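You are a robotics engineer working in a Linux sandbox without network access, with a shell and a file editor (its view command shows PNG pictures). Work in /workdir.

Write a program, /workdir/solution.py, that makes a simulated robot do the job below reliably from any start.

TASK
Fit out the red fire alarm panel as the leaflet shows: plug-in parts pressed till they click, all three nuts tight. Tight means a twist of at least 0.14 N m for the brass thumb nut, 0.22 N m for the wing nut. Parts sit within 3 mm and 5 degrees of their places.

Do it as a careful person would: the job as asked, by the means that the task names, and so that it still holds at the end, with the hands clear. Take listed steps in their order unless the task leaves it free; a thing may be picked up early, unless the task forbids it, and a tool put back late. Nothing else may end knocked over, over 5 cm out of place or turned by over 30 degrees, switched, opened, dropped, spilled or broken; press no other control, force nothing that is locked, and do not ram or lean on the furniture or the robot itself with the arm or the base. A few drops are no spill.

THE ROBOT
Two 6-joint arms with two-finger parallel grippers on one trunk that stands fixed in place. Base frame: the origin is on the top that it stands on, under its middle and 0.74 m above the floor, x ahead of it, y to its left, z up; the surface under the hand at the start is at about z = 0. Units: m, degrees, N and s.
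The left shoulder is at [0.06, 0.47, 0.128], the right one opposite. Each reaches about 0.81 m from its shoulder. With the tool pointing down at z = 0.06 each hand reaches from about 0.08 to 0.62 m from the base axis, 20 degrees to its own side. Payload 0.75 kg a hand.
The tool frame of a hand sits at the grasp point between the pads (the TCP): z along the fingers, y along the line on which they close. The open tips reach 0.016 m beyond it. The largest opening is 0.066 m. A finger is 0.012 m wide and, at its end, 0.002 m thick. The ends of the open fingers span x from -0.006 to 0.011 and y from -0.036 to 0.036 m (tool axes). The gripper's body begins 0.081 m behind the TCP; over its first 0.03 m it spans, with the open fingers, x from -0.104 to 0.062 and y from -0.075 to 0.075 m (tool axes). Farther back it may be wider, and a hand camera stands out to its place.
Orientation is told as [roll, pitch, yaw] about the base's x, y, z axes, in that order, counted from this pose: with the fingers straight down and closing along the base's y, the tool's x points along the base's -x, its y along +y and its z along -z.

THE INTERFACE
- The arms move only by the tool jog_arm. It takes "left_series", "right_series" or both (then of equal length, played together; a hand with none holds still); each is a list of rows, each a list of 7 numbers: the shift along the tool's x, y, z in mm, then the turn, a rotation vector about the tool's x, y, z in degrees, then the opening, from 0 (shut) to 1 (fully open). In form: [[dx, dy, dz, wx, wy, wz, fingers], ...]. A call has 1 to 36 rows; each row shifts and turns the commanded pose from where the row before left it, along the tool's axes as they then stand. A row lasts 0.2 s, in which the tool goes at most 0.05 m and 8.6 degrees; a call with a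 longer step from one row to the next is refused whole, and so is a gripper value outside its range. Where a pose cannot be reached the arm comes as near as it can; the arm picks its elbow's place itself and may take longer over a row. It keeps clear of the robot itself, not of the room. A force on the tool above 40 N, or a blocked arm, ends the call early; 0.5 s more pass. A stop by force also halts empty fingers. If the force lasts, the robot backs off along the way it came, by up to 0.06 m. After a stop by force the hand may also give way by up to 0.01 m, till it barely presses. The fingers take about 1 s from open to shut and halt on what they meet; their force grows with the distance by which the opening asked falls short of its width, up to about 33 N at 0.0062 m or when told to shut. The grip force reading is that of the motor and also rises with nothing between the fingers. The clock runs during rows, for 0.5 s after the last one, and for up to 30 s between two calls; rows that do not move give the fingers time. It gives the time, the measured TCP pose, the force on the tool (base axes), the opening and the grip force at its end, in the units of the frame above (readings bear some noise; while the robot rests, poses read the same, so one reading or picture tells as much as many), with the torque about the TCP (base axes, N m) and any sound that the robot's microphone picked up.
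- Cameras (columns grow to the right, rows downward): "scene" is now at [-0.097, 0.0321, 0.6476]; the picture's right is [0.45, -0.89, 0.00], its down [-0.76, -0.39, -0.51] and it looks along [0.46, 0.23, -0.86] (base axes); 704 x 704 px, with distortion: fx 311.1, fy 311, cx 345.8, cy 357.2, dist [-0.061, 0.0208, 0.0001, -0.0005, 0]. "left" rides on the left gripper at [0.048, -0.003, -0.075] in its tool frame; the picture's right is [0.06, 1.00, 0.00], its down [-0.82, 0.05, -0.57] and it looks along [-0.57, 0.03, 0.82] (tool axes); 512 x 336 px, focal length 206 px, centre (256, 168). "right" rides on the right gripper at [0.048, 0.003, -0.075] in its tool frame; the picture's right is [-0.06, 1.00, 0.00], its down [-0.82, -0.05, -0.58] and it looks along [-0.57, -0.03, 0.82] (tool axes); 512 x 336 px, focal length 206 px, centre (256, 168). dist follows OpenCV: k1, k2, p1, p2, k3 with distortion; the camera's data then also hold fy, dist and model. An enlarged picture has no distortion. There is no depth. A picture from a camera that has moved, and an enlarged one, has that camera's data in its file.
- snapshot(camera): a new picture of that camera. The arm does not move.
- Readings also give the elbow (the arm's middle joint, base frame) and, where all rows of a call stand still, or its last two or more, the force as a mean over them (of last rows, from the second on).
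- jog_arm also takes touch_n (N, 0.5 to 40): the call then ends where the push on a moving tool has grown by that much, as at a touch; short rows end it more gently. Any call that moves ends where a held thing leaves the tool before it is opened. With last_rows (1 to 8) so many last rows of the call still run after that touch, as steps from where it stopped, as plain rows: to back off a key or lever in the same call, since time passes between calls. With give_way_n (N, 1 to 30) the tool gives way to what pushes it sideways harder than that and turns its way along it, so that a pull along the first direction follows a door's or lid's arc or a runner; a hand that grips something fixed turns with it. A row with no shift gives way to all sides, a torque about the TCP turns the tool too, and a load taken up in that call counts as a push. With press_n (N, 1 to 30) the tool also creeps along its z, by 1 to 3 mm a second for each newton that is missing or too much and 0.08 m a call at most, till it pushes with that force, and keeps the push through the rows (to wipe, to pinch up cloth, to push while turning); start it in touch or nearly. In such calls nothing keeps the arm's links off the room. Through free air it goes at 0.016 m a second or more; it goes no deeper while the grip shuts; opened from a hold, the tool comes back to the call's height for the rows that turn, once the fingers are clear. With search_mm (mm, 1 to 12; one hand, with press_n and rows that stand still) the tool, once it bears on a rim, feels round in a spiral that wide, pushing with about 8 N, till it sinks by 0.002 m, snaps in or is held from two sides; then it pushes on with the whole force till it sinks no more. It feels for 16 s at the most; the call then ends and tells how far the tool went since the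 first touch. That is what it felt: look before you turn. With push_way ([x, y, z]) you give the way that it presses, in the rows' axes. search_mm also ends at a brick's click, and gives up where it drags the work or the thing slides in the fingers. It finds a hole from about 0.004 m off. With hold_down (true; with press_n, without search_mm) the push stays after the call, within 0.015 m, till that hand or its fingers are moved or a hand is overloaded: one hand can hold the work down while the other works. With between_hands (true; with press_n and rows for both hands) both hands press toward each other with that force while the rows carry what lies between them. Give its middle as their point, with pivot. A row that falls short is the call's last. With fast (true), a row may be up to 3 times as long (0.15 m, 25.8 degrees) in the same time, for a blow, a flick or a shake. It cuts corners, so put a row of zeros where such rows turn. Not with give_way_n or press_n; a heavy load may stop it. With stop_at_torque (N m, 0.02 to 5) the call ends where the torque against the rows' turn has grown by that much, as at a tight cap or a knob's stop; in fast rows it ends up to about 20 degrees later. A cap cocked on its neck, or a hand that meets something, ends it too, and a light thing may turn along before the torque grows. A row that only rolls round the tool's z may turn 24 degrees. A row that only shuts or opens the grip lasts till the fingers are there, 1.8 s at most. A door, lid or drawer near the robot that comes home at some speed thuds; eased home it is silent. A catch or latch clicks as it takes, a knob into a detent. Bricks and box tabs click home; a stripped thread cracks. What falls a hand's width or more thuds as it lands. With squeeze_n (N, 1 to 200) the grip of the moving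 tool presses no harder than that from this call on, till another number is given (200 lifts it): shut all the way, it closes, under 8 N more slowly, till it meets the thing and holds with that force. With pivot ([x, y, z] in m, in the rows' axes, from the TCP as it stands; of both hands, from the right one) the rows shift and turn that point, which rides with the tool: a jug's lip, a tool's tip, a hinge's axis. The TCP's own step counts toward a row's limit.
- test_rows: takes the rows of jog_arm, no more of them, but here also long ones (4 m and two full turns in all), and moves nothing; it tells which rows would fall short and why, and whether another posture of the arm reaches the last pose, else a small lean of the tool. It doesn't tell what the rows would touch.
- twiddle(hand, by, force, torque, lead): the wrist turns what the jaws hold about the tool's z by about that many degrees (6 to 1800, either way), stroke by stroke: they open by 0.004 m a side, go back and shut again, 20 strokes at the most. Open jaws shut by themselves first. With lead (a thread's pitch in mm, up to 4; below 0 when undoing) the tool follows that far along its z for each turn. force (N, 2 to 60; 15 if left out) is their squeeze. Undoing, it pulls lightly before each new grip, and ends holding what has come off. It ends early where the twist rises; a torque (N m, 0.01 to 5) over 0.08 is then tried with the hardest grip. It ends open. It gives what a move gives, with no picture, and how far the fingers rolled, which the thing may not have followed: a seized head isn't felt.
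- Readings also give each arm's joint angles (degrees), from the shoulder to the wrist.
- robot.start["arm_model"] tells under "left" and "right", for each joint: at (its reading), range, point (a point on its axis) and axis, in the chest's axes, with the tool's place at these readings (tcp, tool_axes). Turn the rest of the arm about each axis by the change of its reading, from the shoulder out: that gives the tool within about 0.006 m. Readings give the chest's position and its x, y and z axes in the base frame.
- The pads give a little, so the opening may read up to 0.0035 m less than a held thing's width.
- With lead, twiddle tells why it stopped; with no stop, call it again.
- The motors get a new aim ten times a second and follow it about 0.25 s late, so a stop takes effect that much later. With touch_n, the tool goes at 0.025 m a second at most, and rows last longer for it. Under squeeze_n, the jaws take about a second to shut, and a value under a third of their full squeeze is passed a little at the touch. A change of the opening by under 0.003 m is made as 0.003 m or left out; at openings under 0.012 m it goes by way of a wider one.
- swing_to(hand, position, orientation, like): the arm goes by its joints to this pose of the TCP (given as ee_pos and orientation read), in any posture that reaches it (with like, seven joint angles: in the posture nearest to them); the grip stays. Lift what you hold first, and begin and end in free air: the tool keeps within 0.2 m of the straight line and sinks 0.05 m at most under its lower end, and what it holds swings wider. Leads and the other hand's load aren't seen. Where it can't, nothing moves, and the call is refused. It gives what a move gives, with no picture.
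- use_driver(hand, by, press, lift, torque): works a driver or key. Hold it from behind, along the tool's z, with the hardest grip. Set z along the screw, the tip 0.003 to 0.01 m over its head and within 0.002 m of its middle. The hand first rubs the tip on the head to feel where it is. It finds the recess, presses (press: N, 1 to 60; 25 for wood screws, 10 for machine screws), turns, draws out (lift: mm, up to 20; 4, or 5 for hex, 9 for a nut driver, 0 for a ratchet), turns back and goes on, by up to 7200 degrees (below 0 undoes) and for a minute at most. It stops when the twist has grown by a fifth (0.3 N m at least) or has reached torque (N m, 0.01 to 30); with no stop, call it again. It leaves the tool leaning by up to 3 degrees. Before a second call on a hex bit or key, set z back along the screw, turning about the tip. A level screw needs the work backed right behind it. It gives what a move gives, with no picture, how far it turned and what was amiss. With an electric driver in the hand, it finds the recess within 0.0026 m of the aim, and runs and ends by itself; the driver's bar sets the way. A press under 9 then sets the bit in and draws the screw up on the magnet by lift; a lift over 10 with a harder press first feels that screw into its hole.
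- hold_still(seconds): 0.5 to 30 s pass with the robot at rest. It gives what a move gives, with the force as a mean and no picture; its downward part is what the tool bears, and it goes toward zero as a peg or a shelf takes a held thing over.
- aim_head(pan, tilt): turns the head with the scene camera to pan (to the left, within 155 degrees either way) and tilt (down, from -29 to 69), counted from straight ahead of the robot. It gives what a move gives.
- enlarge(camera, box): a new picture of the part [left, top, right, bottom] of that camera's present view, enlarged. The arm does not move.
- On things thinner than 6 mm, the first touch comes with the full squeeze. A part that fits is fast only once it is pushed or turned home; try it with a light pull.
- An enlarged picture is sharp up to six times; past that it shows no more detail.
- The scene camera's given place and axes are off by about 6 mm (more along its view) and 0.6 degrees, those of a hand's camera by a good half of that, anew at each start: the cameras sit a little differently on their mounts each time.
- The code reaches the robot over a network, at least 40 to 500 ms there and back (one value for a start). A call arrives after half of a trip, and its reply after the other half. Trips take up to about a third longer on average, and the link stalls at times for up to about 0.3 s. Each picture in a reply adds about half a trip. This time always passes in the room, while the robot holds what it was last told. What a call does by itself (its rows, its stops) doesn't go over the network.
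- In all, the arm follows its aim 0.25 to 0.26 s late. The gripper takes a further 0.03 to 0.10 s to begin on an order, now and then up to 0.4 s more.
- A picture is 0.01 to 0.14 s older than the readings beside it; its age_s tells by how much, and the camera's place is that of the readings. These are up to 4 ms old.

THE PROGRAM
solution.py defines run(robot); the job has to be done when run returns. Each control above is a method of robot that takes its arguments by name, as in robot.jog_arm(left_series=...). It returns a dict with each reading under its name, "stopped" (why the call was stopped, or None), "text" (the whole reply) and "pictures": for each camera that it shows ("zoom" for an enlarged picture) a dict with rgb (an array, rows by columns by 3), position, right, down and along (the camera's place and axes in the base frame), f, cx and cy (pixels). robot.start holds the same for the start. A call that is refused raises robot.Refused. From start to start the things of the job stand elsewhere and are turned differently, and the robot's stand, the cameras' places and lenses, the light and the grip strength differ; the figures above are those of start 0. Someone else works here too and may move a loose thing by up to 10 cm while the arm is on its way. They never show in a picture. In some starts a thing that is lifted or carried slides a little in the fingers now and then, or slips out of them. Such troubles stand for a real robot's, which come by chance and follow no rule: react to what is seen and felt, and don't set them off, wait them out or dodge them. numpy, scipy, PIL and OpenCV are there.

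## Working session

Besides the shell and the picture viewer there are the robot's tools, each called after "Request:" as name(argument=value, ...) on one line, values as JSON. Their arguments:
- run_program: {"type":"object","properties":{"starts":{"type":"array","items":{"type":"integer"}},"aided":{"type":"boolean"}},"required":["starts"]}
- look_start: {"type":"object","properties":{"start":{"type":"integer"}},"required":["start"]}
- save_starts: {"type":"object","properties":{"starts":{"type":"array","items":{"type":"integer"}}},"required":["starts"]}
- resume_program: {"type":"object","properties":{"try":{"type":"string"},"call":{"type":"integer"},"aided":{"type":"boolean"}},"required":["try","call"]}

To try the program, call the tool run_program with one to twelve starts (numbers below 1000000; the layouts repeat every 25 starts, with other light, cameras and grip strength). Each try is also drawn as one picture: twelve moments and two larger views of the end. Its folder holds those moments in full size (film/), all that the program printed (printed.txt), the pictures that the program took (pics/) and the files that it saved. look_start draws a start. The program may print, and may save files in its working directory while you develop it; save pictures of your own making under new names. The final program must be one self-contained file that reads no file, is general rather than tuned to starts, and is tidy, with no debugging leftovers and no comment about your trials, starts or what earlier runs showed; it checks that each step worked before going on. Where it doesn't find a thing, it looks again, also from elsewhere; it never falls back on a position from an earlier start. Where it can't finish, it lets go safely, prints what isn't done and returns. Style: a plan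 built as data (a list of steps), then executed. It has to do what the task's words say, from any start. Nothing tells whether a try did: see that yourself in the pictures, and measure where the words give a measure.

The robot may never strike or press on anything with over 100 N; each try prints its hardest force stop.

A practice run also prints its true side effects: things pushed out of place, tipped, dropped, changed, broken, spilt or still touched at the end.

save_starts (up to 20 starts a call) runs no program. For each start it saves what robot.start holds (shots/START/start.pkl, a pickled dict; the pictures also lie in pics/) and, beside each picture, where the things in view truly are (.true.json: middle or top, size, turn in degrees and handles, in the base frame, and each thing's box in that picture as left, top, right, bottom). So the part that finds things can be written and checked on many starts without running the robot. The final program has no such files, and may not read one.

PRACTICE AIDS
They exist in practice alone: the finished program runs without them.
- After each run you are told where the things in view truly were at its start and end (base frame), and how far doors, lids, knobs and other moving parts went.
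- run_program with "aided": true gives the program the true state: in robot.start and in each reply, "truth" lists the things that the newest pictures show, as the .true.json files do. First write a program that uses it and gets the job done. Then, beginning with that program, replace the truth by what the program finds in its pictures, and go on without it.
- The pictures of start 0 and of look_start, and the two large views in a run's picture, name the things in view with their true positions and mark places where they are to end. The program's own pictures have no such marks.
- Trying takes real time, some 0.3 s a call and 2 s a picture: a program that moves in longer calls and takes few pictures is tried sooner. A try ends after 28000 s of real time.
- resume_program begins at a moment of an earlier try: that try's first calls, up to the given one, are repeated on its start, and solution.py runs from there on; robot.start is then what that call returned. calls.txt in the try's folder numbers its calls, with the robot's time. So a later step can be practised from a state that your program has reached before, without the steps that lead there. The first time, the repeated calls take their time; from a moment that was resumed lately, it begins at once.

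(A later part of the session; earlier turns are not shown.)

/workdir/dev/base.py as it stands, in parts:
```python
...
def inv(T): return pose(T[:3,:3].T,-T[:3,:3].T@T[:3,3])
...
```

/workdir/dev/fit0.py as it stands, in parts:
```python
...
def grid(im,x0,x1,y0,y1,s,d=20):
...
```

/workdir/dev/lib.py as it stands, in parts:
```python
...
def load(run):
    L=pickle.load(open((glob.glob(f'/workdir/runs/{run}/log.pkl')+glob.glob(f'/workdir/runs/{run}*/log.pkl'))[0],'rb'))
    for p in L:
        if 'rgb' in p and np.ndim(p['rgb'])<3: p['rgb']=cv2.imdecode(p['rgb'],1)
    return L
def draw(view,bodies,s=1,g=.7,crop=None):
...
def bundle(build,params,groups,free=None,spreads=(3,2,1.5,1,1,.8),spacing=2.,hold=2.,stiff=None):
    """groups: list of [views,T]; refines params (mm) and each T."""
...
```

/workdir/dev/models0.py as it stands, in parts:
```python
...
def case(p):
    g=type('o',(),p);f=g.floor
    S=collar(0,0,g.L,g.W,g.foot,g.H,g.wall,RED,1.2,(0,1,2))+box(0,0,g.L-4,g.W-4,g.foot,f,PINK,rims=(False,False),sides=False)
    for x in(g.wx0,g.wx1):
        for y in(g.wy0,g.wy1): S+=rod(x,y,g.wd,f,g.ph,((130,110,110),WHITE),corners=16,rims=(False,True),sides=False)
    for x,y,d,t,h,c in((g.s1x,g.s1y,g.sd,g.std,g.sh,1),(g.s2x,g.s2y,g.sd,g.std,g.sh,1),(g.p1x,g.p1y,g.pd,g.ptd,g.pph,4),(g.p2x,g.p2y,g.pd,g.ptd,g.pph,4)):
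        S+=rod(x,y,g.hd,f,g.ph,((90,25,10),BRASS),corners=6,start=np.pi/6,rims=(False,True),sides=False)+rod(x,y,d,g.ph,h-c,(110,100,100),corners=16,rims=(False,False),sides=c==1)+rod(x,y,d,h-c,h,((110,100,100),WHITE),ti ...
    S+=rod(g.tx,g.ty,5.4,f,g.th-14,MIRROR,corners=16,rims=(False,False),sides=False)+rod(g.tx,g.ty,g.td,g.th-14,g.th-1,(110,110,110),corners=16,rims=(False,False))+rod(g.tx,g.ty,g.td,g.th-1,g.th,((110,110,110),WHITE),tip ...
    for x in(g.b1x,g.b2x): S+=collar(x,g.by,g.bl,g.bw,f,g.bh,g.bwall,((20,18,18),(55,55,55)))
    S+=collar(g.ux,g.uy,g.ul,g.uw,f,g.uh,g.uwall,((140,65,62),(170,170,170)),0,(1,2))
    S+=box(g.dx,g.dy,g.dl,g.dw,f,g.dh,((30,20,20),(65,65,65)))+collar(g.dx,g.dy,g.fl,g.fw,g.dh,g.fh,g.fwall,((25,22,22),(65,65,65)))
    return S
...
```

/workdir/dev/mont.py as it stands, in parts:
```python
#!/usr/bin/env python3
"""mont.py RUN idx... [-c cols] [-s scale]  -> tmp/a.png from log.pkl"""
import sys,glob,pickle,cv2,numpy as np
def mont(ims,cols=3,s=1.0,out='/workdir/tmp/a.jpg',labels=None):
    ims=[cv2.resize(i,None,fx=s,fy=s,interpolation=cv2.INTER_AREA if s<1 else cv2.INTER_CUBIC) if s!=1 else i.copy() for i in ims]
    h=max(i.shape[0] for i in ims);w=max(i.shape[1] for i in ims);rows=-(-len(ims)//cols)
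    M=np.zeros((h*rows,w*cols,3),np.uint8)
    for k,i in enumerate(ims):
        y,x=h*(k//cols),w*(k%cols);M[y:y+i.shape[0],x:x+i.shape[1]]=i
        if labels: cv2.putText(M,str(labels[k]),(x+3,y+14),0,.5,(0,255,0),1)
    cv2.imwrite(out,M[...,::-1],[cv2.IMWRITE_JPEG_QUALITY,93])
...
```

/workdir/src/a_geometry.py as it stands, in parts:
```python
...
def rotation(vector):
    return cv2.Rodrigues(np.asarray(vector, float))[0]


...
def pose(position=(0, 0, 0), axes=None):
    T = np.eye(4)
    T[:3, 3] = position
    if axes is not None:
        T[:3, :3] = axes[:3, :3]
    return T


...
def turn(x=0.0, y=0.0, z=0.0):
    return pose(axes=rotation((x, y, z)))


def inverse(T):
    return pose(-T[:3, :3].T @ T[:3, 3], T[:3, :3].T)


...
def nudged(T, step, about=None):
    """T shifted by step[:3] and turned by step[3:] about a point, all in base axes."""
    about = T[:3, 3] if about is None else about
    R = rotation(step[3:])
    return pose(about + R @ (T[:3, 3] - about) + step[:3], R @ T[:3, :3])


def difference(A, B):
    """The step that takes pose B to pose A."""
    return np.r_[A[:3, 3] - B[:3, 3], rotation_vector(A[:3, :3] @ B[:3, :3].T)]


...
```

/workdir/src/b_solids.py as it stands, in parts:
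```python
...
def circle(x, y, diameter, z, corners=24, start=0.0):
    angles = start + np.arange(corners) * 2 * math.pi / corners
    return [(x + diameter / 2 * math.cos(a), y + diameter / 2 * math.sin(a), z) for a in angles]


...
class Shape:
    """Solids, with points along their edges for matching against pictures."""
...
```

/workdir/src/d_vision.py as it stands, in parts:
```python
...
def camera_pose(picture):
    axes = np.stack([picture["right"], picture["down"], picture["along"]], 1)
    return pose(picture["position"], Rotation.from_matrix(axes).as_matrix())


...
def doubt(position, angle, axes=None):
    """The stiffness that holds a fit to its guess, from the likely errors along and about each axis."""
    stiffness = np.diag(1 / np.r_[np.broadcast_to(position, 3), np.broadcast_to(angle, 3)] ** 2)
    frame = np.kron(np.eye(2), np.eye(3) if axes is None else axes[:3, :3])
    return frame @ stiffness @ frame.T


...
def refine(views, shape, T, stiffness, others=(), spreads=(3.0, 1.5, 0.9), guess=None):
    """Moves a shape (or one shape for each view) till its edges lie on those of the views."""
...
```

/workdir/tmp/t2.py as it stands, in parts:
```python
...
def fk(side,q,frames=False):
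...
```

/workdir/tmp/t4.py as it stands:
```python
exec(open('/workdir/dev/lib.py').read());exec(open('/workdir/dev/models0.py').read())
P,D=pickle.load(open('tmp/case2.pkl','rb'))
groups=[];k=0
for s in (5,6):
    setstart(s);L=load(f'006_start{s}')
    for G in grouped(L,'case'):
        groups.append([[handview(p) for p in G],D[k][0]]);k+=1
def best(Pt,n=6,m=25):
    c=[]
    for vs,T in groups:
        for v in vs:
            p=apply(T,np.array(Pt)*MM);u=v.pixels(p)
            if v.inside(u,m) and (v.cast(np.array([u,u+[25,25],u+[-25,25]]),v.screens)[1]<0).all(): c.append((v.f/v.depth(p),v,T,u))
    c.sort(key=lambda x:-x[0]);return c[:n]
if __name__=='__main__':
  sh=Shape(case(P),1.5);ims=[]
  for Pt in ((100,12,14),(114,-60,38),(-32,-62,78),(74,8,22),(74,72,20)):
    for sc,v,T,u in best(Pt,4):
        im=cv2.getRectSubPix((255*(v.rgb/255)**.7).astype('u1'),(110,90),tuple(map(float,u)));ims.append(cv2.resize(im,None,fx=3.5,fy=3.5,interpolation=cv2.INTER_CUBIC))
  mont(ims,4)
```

View /workdir/tmp/a.jpg

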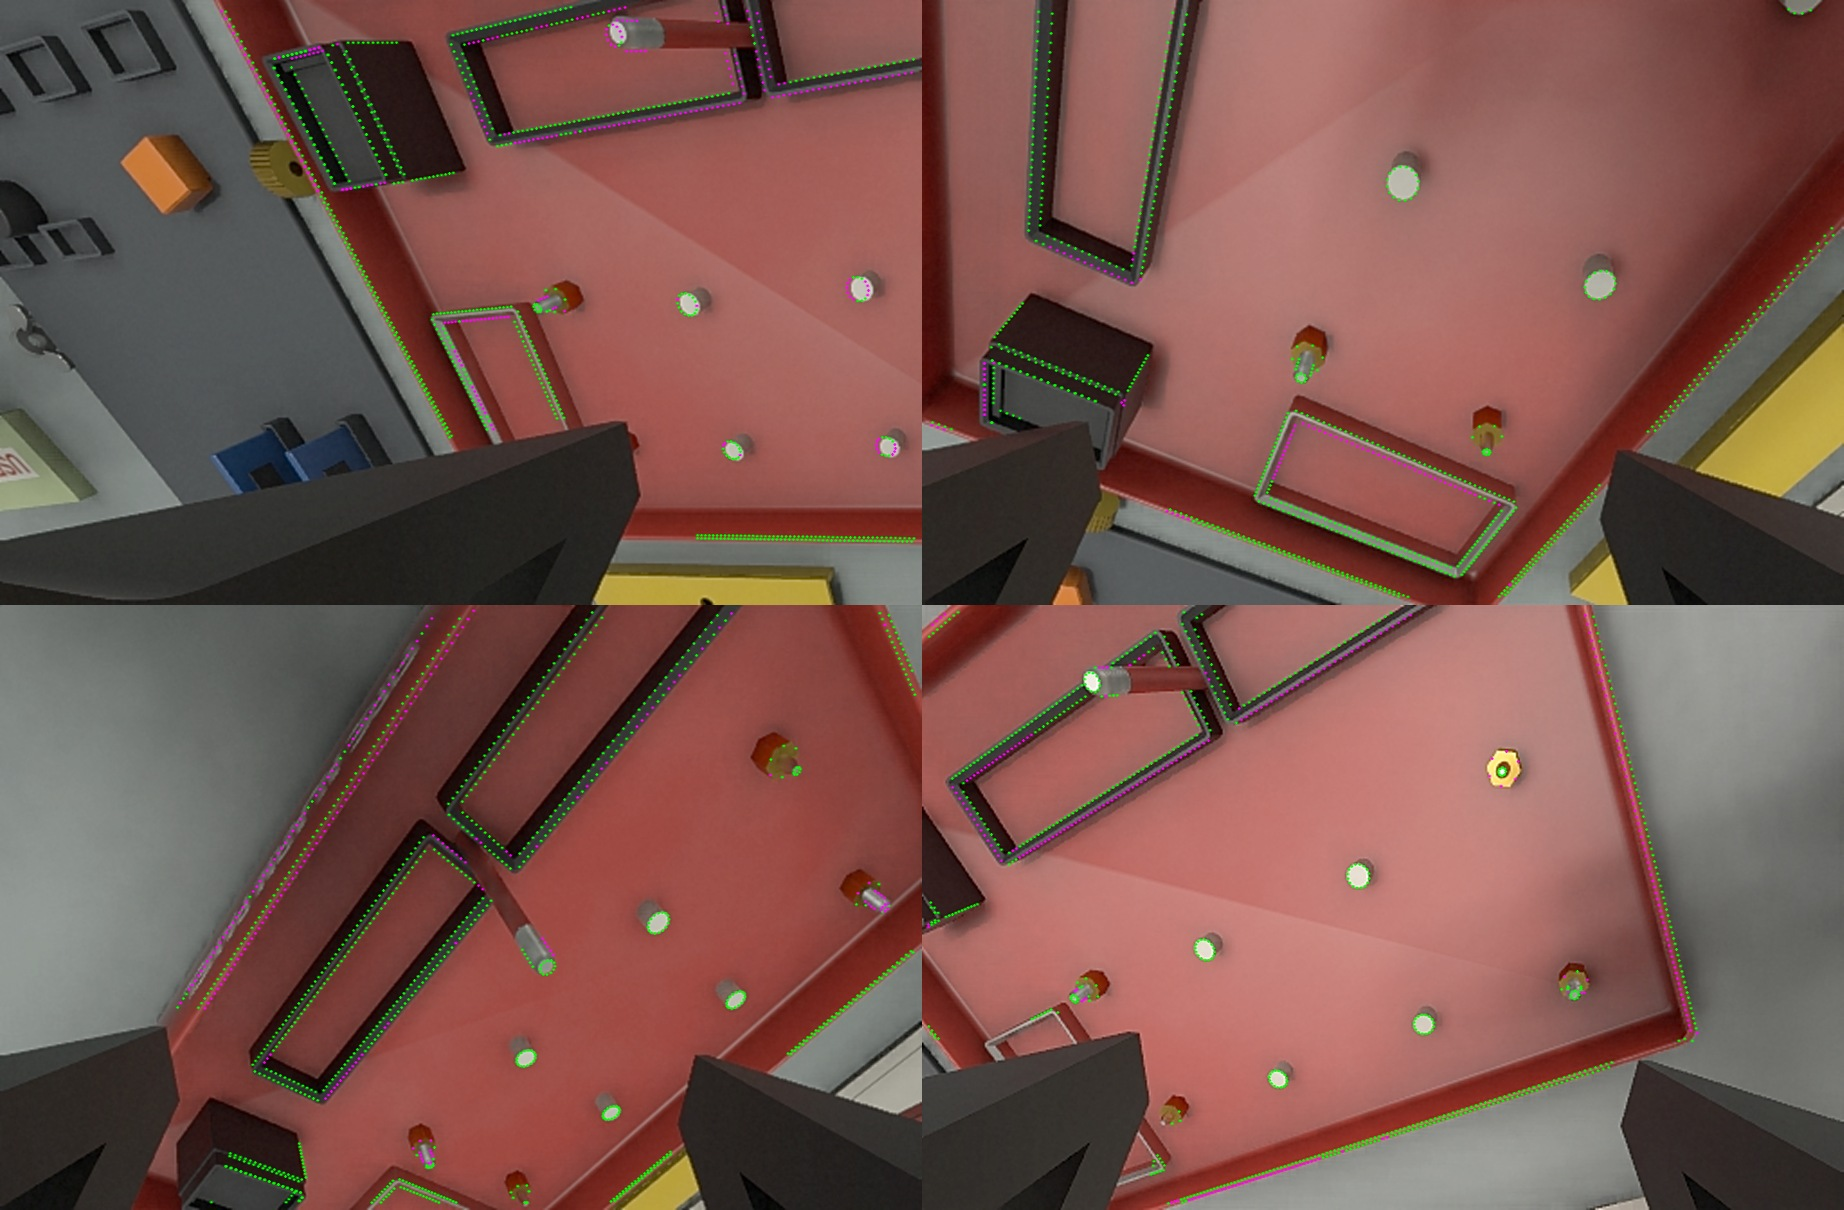

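```bash
cd /workdir; sed -i 's/RED,1.2,(0,1,2))/RED,1.2,(1,2))/' dev/models0.py; cat > tmp/t5.py <<'E'
exec(open('/workdir/tmp/t4.py').read().split('if __name__')[0])
P,D3=pickle.load(open('tmp/case3.pkl','rb'))
for g,d in zip(groups,D3): g[1]=d[0]
P.update(foot=1,floor=5,uwall=2,ul=43,uw=85,uh=15,fwall=2,fl=26.5,fw=39,H=30,wall=3,bh=16)
t=time.time()
fixed='L th foot fwall pd wall'.split()
bundle(case,P,groups,[k for k in P if k not in fixed],spreads=(1.5,1,.8,.8),spacing=2.,hold=1.)
print(time.time()-t)
sh=Shape(case(P),2.)
fits=[refine(g[0],sh,g[1],doubt(.05,.3),spreads=(1,.8)) for g in groups]
print(np.array([f.score for f in fits]).round(2))
pickle.dump((P,[(f.T,d[1],d[2],f.stiffness) for f,d in zip(fits,D)]),open('tmp/case4.pkl','wb'))
mont([draw(groups[i][0][j],[(sh,groups[i][1])],1.8) for i,j in ((3,1),(4,1))],2)
E
python3 tmp/t5.py
```

```text
W=220.05 H=29.74 floor=6.06 wx0=-55.00 wx1=15.01 wy0=13.04 wy1=73.01 wd=8.20 ph=16.27 hd=11.21 s1x=-113.98 s1y=78.97 s2x=73.99 s2y=7.04 p1x=-113.89 p1y=2.98 p2x=73.95 p2y=70.87 sh=27.16(0.10) sd=4.74 std=3.32 ptd=2.41 pph=24.34(0.10) tx=-32.11 ty=-62.08 td=6.00 ttd=4.23 b1x=-87.07 b2x=23.01 by=-61.92 bl=102.85 bw=31.85 bh=16.06 bwall=2.73 ux=117.89 uy=51.83 ul=46.17 uw=88.09 uh=15.76 uwall=3.85 dx=113.06 dy=-60.03 dl=27.23 dw=39.52 dh=36.19 fl=26.43 fw=38.84 fh=42.15
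30.932111740112305
[0.67 0.75 0.67 0.6  0.69 0.67 0.71 0.71 0.67 0.72 0.76 0.7  0.63 0.71 0.71 0.73 0.68 0.69 0.69 0.67 0.72 0.7  0.68 0.68 0.73 0.7  0.66 0.71 0.68 0.66 0.61 0.68 0.73 0.74 0.74 0.63 0.67 0.61 0.65
 0.66 0.7  0.71 0.71 0.64 0.68 0.65 0.7  0.69 0.69 0.69 0.7  0.71 0.71 0.69 0.64 0.73 0.68 0.74 0.74 0.74 0.7  0.67 0.72 0.73 0.72 0.7  0.71 0.69 0.69 0.73 0.73 0.68 0.67 0.74 0.72 0.7  0.74 0.72
 0.63 0.69 0.73 0.71 0.64 0.65 0.59 0.6  0.61 0.67 0.68 0.67 0.6  0.66 0.62 0.67 0.65 0.61 0.67 0.69 0.68 0.6  0.61 0.64 0.69 0.62]
```

View /workdir/tmp/a.jpg

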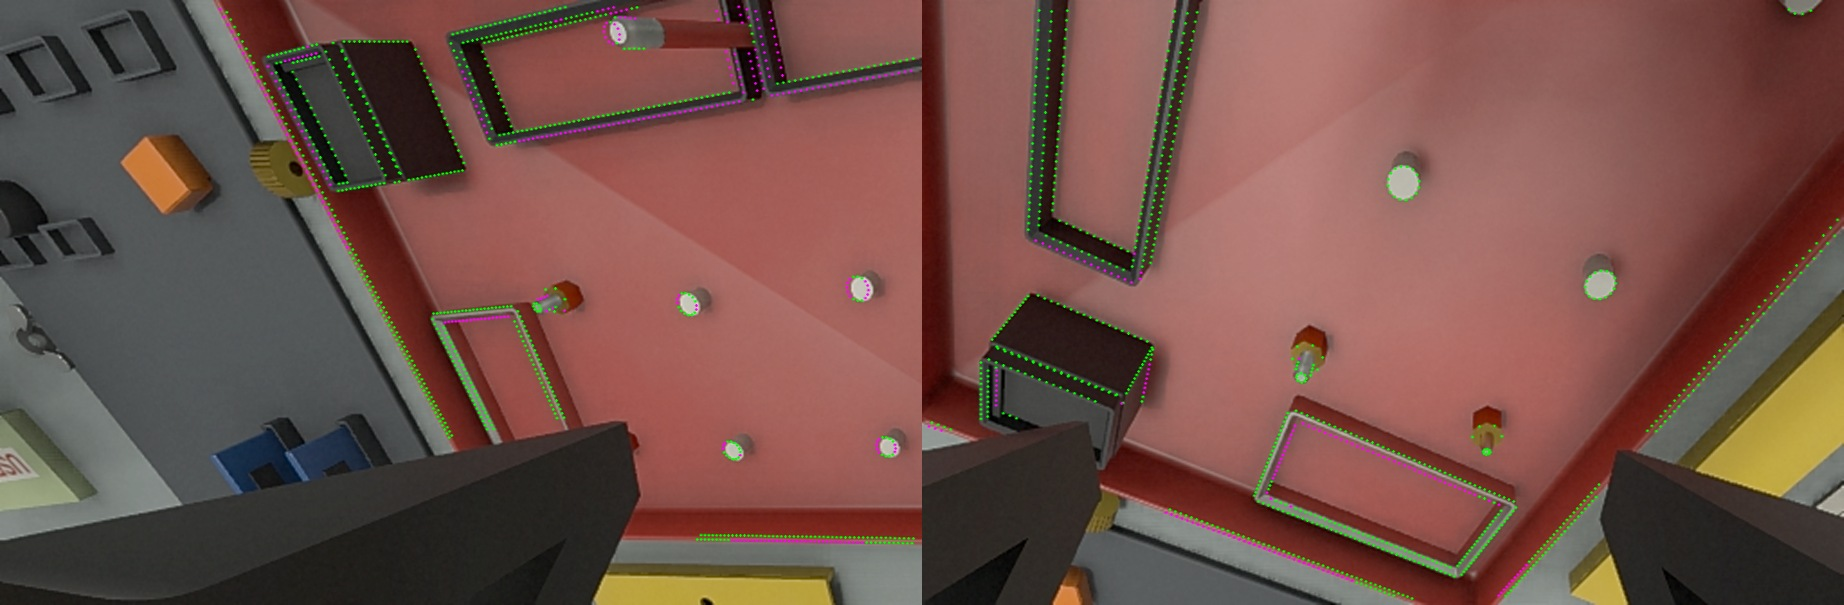

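```bash
cd /workdir; cat > tmp/t3.py <<'E'
src=open('/workdir/tmp/t2.py').read().split("if __name__")[0];exec(src)
P,D=pickle.load(open('tmp/case4.pkl','rb'))
import json
U=np.r_[[1000]*3,[1/DEG]*3]
def grav(side,q,m=(.9,.5,.9),c=-.09):
    T,F=fk(side,q,True);S,E,W=F[1][0],F[2][0],F[4][0]
    pts=[((S+E)/2,m[0],1),((E+W)/2,m[1],2),(T[:3,3]+c*T[:3,2],m[2],5)]
    return np.array([sum(np.cross(p-F[j][0],[0,0,-9.81*w])@F[j][1] for p,w,last in pts if j<=last) for j in range(6)])
for s in (5,6):
  tr=[t for t in json.load(open(f'shots/{s}/pics/000_scene.true.json'))['things'] if t['name']=='red panel case'][0];print(s,tr['centre'],tr['yaw'])
  for side in('left','right'):
    d=[x for x in D if x[1]==s and x[2]['side']==side]
    Q=np.array([np.delete(x[2]['q'],2) for x in d]);G=np.array([grav(side,q) for q in Q]);mv=np.sign(np.diff(Q,axis=0,prepend=Q[:1]))
    M0=inverse(d[0][2]['read'])@camera_pose(d[0][2])
    C0=pose((*tr['centre'][:2],0))@turn(z=tr['yaw']*DEG)
    Ls=[np.linalg.cholesky(np.linalg.inv(np.linalg.inv(x[3])*9+np.diag(np.r_[[.1*MM]*3,[.02*DEG]*3]**2))).T for x in d]
    def res(x,use,raw=False):
        C=nudged(C0,np.r_[x[0]*MM,x[1]*MM,0,0,0,x[2]*DEG]);M=pose(x[3:6]*1e-3,rotation(x[6:9]*DEG))@M0;out=[]
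        for (T,_,m,H),q,g,v,Lw in zip(d,Q,G,mv,Ls):
            dq=x[9:15]+use[0]*x[15:21]*g+use[1]*x[21:27]*np.tanh(g/.05)+use[2]*x[27:33]*v
            A=pose(use[3]*x[33:36]*MM,rotation(use[3]*x[36:39]*DEG*[1,1,0]))@fk(side,q+dq)@inverse(fk(side,q))@camera_pose(m)@inverse(M0)
            Tp=camera_pose(m)@inverse(A@M)@C
            if raw: out.append(difference(C@inverse(T)@camera_pose(m)@inverse(M),A)*U)
            else: out.append(Lw@difference(T,Tp))
        return np.array(out) if raw else np.r_[np.ravel(out),x[:3]/.3,x[3:6]/3,x[6:9]/.35,x[9:15]*.1,x[15:]*.2]
    for use in ((0,0,0,0),(1,0,0,0),(1,1,0,0),(1,1,1,0),(1,1,1,1)):
        r=least_squares(res,np.zeros(39),args=(use,),loss='soft_l1');e=res(r.x,use,True)
        print(side,use,'cost',round(r.cost),'rms',e.std(0).round(2),'med',np.median(abs(e),0).round(2))
        if use in((0,0,0,0),(1,1,1,1),(1,1,0,0)): print('   case',r.x[:3].round(1),'mount',r.x[3:9].round(1),'off',r.x[9:15].round(2),'\n   flex',r.x[15:21].round(2),'lash',r.x[21:27].round(2),'move',r.x[27:33].round(2),'base',r.x[33:39].round(2))
E
python3 tmp/t3.py
```

```text
5 [0.343, -0.008, 0.042] -90.0
left (0, 0, 0, 0) cost 98 rms [0.51 0.81 0.57 0.17 0.13 0.06] med [0.78 0.78 0.25 0.27 0.27 0.03]
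   case [ 0.2 -0.8 -0.2] mount [-3.6  4.3  4.  -0.1  0.  -0. ] off [ 0.12 -0.17 -0.25  0.22  0.32  3.87] 
   flex [0. 0. 0. 0. 0. 0.] lash [0. 0. 0. 0. 0. 0.] move [0. 0. 0. 0. 0. 0.] base [0. 0. 0. 0. 0. 0.]
left (1, 0, 0, 0) cost 94 rms [0.48 0.81 0.58 0.17 0.11 0.05] med [0.83 0.78 0.25 0.23 0.26 0.03]
left (1, 1, 0, 0) cost 94 rms [0.49 0.8  0.58 0.17 0.11 0.05] med [0.83 0.78 0.25 0.24 0.26 0.03]
   case [ 0.2 -0.4 -0.2] mount [-3.6  4.3  5.1 -0.1  0.  -0. ] off [ 0.1  -0.36  0.2   0.22  0.33  3.85] 
   flex [-0.    0.01 -0.12  0.19  0.36  0.  ] lash [-0.   -0.09  0.05  0.01 -0.    0.  ] move [0. 0. 0. 0. 0. 0.] base [0. 0. 0. 0. 0. 0.]
left (1, 1, 1, 0) cost 91 rms [0.5  0.8  0.58 0.16 0.11 0.06] med [0.81 0.77 0.22 0.24 0.26 0.04]
left (1, 1, 1, 1) cost 43 rms [0.47 0.67 0.34 0.11 0.11 0.04] med [0.31 0.21 0.15 0.07 0.1  0.03]
   case [ 0.   0.  -0.1] mount [-3.4  3.9  2.7 -0.2 -0.  -0. ] off [-0.08 -0.54 -0.2   0.16  0.45  3.79] 
   flex [-0.    0.02  0.01 -0.13 -0.12 -0.  ] lash [ 0.   -0.13 -0.05  0.02 -0.01 -0.  ] move [ 0.01  0.    0.01  0.01 -0.   -0.01] base [-2.03 -0.79 -1.46 -0.13  0.47  0.  ]
right (0, 0, 0, 0) cost 98 rms [0.59 0.37 0.49 0.11 0.13 0.05] med [0.77 0.33 0.21 0.16 0.29 0.04]
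   case [ 0.2  3.2 -0.2] mount [4.1 0.4 0.2 0.  0.3 0. ] off [-1.17 -0.19  0.43  3.52 -0.59  5.3 ] 
   flex [0. 0. 0. 0. 0. 0.] lash [0. 0. 0. 0. 0. 0.] move [0. 0. 0. 0. 0. 0.] base [0. 0. 0. 0. 0. 0.]
right (1, 0, 0, 0) cost 87 rms [0.62 0.4  0.45 0.12 0.13 0.05] med [1.07 0.35 0.17 0.11 0.32 0.04]
right (1, 1, 0, 0) cost 85 rms [0.63 0.41 0.45 0.12 0.13 0.05] med [1.04 0.34 0.19 0.11 0.33 0.04]
   case [ 0.2  1.9 -0.3] mount [ 4.2  0.4 -0.8  0.   0.3  0. ] off [-1.26 -0.46  0.64  3.55 -0.7   5.33] 
   flex [-0.    0.04 -0.01 -0.16 -0.15 -0.  ] lash [-0.   -0.11  0.16  0.01 -0.04  0.  ] move [0. 0. 0. 0. 0. 0.] base [0. 0. 0. 0. 0. 0.]
right (1, 1, 1, 0) cost 82 rms [0.61 0.39 0.45 0.11 0.13 0.05] med [0.92 0.31 0.19 0.11 0.34 0.03]
right (1, 1, 1, 1) cost 34 rms [0.42 0.34 0.32 0.09 0.12 0.05] med [0.36 0.27 0.21 0.08 0.08 0.03]
   case [-0.   0.  -0.1] mount [ 4.   0.2  1.9 -0.   0.4  0. ] off [-1.02  0.38  0.2   3.66 -0.82  5.35] 
   flex [0.   0.   0.06 0.15 0.07 0.  ] lash [-0.    0.09  0.05  0.02 -0.01  0.  ] move [ 0.    0.   -0.01 -0.   -0.01 -0.02] base [ 1.88 -4.36  3.84  0.22 -0.7   0.  ]
6 [0.35, -0.02, 0.042] -90.0
left (0, 0, 0, 0) cost 63 rms [0.56 0.26 0.43 0.06 0.14 0.06] med [0.47 0.16 0.22 0.02 0.16 0.02]
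   case [-0.3  4.4  0.9] mount [-0.9 -0.9 -1.4 -0.1 -0.2  0. ] off [-0.73  0.16  0.2  -0.6   2.35 -0.19] 
   flex [0. 0. 0. 0. 0. 0.] lash [0. 0. 0. 0. 0. 0.] move [0. 0. 0. 0. 0. 0.] base [0. 0. 0. 0. 0. 0.]
left (1, 0, 0, 0) cost 61 rms [0.57 0.25 0.43 0.06 0.14 0.06] med [0.47 0.15 0.21 0.03 0.16 0.02]
left (1, 1, 0, 0) cost 60 rms [0.57 0.25 0.44 0.06 0.14 0.06] med [0.47 0.14 0.21 0.04 0.16 0.02]
   case [-0.3  4.5  1. ] mount [-0.9 -0.9 -1.5 -0.1 -0.2  0. ] off [-0.73  0.11 -0.29 -0.6   2.37 -0.18] 
   flex [ 0.   -0.    0.17  0.   -0.17  0.  ] lash [-0.    0.03 -0.07  0.   -0.03  0.  ] move [0. 0. 0. 0. 0. 0.] base [0. 0. 0. 0. 0. 0.]
left (1, 1, 1, 0) cost 57 rms [0.56 0.25 0.44 0.05 0.14 0.06] med [0.48 0.17 0.2  0.04 0.15 0.02]
left (1, 1, 1, 1) cost 23 rms [0.53 0.26 0.29 0.06 0.13 0.06] med [0.33 0.2  0.13 0.04 0.08 0.02]
   case [-0.   0.   0.1] mount [-0.9 -0.7 -1.4 -0.1 -0.2  0. ] off [ 0.16  0.12  0.37 -0.54  2.33 -0.13] 
   flex [ 0.    0.01 -0.02  0.07  0.01  0.  ] lash [ 0.    0.03  0.09  0.01 -0.03  0.  ] move [-0.   -0.01 -0.02 -0.   -0.01 -0.02] base [ 8.8  -0.86 -0.51 -0.08 -0.38  0.  ]
right (0, 0, 0, 0) cost 47 rms [0.38 0.49 0.35 0.11 0.12 0.04] med [0.3  0.33 0.25 0.07 0.1  0.03]
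   case [0.3 3.1 0.7] mount [-3.4 -1.1  7.6 -0.1 -0.1 -0. ] off [ 1.33  0.08 -0.2  -2.24 -1.07 -1.96] 
   flex [0. 0. 0. 0. 0. 0.] lash [0. 0. 0. 0. 0. 0.] move [0. 0. 0. 0. 0. 0.] base [0. 0. 0. 0. 0. 0.]
right (1, 0, 0, 0) cost 44 rms [0.37 0.48 0.36 0.11 0.12 0.05] med [0.31 0.31 0.3  0.07 0.11 0.03]
right (1, 1, 0, 0) cost 44 rms [0.37 0.48 0.36 0.11 0.12 0.05] med [0.3  0.32 0.3  0.07 0.11 0.03]
   case [0.3 2.4 0.6] mount [-3.4 -1.1  8.1 -0.1 -0.1 -0. ] off [ 1.31 -0.11 -0.19 -2.26 -1.06 -1.93] 
   flex [ 0.    0.01  0.05  0.2  -0.04 -0.  ] lash [ 0.   -0.03 -0.05 -0.    0.01  0.  ] move [0. 0. 0. 0. 0. 0.] base [0. 0. 0. 0. 0. 0.]
right (1, 1, 1, 0) cost 43 rms [0.37 0.49 0.36 0.11 0.12 0.04] med [0.32 0.3  0.29 0.07 0.11 0.03]
right (1, 1, 1, 1) cost 31 rms [0.38 0.49 0.3  0.11 0.12 0.04] med [0.33 0.3  0.21 0.07 0.08 0.03]
   case [0.  0.  0.1] mount [-3.4 -1.1  7.5 -0.1 -0.1 -0. ] off [ 0.75  0.08 -0.34 -2.29 -1.01 -1.94] 
   flex [ 0.   -0.01  0.04  0.05 -0.02  0.  ] lash [-0.    0.02 -0.08  0.   -0.01  0.  ] move [-0.01  0.    0.   -0.01 -0.   -0.01] base [-5.19 -0.1   0.1   0.04  0.1   0.  ]
```

```bash
cd /workdir
cat > tmp/t6.py <<'E'
src=open('/workdir/tmp/t3.py').read().split("for s in (5,6)")[0];exec(src)
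def ik(side,T,q):
    q=np.array(q,float)
    for i in range(30):
        A,F=fk(side,q,True);J=np.array([np.r_[np.cross(a,A[:3,3]-p),a] for p,a in F]).T
        q+=np.degrees(np.linalg.solve(J.T@J+1e-7*np.eye(6),J.T@difference(T,A)))
    return q
import matplotlib;matplotlib.use('Agg');import matplotlib.pyplot as plt
fig,ax=plt.subplots(4,6,figsize=(18,10));k=0
for s in(5,6):
  for side in('left','right'):
    d=[x[2] for x in D if x[1]==s and x[2]['side']==side]
    E=[];V=[];G=[]
    for a,m in zip(d,d[1:]):
        q=ik(side,m['read'],np.delete(m['q'],2));qc=ik(side,m['cmd'],q)
        st=difference(a['cmd'],m['cmd']);qp=ik(side,nudged(m['cmd'],st*.1),qc)
        E.append(qc-q);V.append(qc-qp);G.append(grav(side,q))
    E,V,G=map(np.array,(E,V,G))
    for j in range(6): ax[k,j].scatter(V[:,j],E[:,j],c=G[:,j]);ax[k,j].set_title(f'{s} {side} {j}');ax[k,j].grid()
    k+=1
plt.tight_layout();plt.savefig('tmp/a.png',dpi=80)
E
python3 tmp/t6.py
```

```text
Traceback (most recent call last):
  File "/workdir/tmp/t6.py", line 8, in <module>
    import matplotlib;matplotlib.use('Agg');import matplotlib.pyplot as plt
    ^^^^^^^^^^^^^^^^^
ModuleNotFoundError: No module named 'matplotlib'
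```

View /workdir/tmp/a.png

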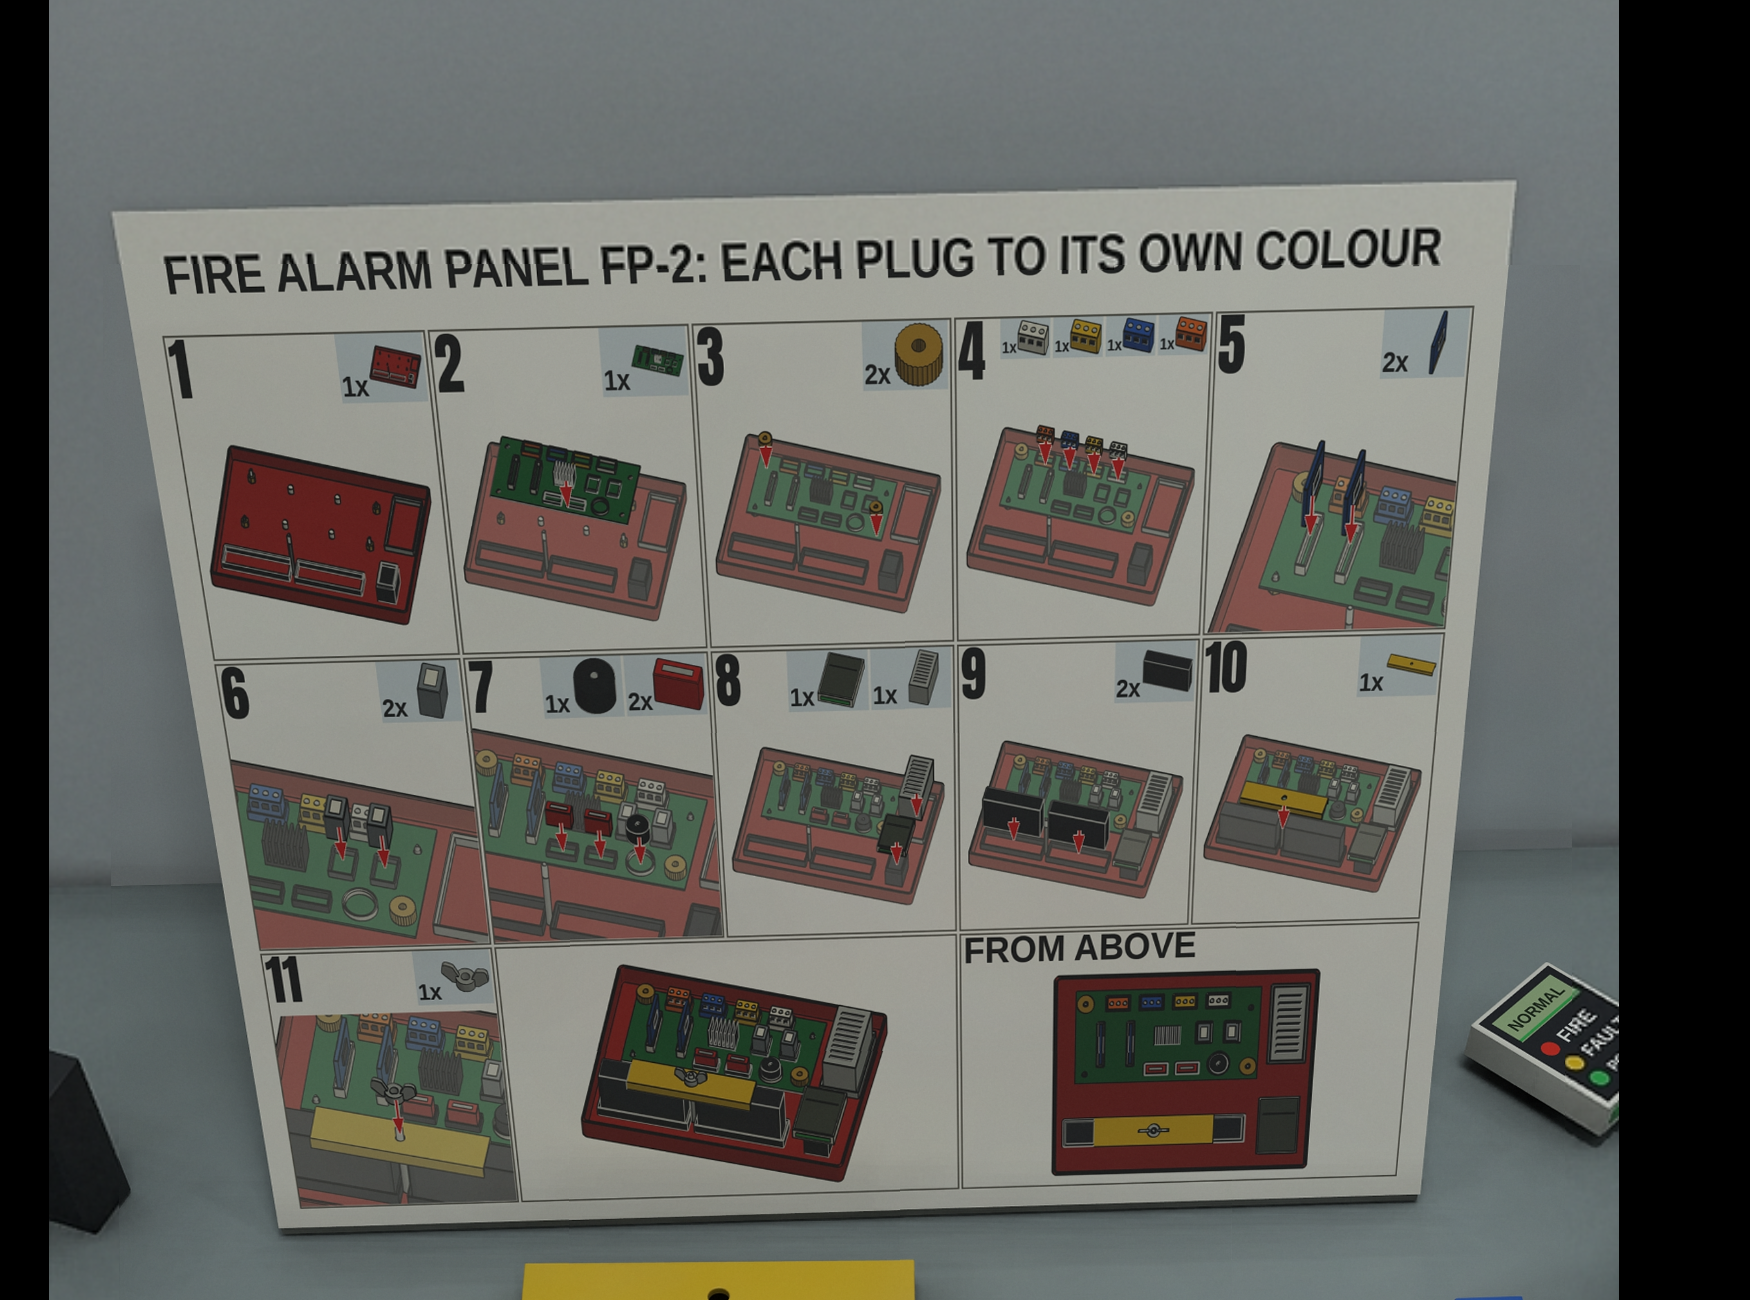

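```bash
cd /workdir; cp tmp/a.png pics/leaflet_mosaic.png; cat >> dev/lib.py <<'E'
def plot(series,title='',size=(300,220),lines=False):
    """series: list of (x,y); returns an RGB picture."""
    w,h=size;im=np.full((h,w,3),255,'u1');X=np.concatenate([s[0] for s in series]);Y=np.concatenate([s[1] for s in series])
    x0,x1,y0,y1=X.min(),X.max()+1e-9,Y.min(),Y.max()+1e-9
    f=lambda x,y:(int(40+(x-x0)/(x1-x0)*(w-48)),int(h-18-(y-y0)/(y1-y0)*(h-36)))
    if x0<0<x1: cv2.line(im,f(0,y0),f(0,y1),(200,200,200))
    if y0<0<y1: cv2.line(im,f(x0,0),f(x1,0),(200,200,200))
    for s,c in zip(series,[(200,0,0),(0,140,0),(0,0,220),(200,120,0),(150,0,150),(0,150,150)]*9):
        pts=[f(x,y) for x,y in zip(*s)]
        for p in pts: cv2.circle(im,p,2,c,-1)
        if lines: cv2.polylines(im,[np.array(pts)],False,c)
    for t,p in((f'{y1:.2f}',(0,22)),(f'{y0:.2f}',(0,h-18)),(f'{x0:.2f}',(36,h-3)),(f'{x1:.2f}',(w-45,h-3)),(title,(70,11))): cv2.putText(im,t,p,0,.38,(0,0,0))
    return im
E
python3 - <<'E'
s=open('/workdir/tmp/t6.py').read()
s=s.replace("import matplotlib;matplotlib.use('Agg');import matplotlib.pyplot as plt\nfig,ax=plt.subplots(4,6,figsize=(18,10));k=0","A=[]")
s=s[:s.index("    for j in range(6): ax")]+"    A.append((E,V,G))\nmont([plot([(np.clip(V[:,j],-2,2),E[:,j]) for E,V,G in A],f'err vs move {j}') for j in range(6)]+[plot([(G[:,j],E[:,j]) for E,V,G in A],f'err vs grav {j}') for j in range(6)],6)\n"
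open('/workdir/tmp/t6.py','w').write(s)
E
python3 tmp/t6.py
```

```text
(no output)
```

View /workdir/tmp/a.jpg

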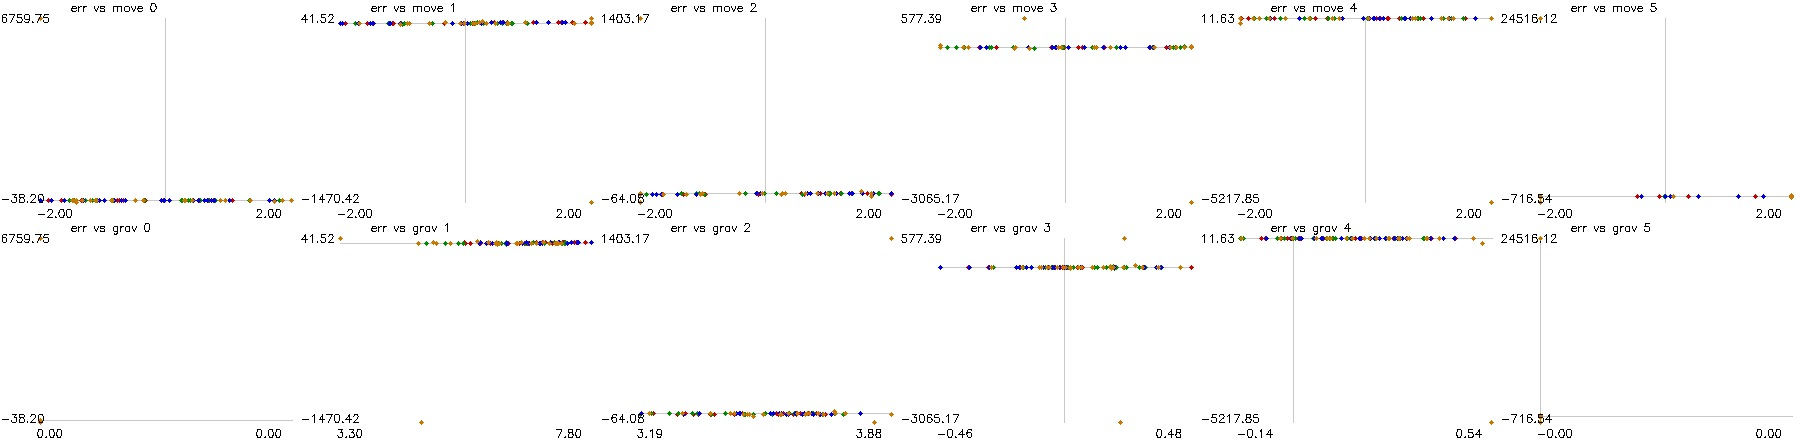

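```bash
cd /workdir; sed -i 's/^mont(\[plot/A=[(np.clip(E,-2.5,2.5),V,G) for E,V,G in A[:3]]\nmont([plot/' tmp/t6.py; python3 tmp/t6.py
```

```text
(no output)
```

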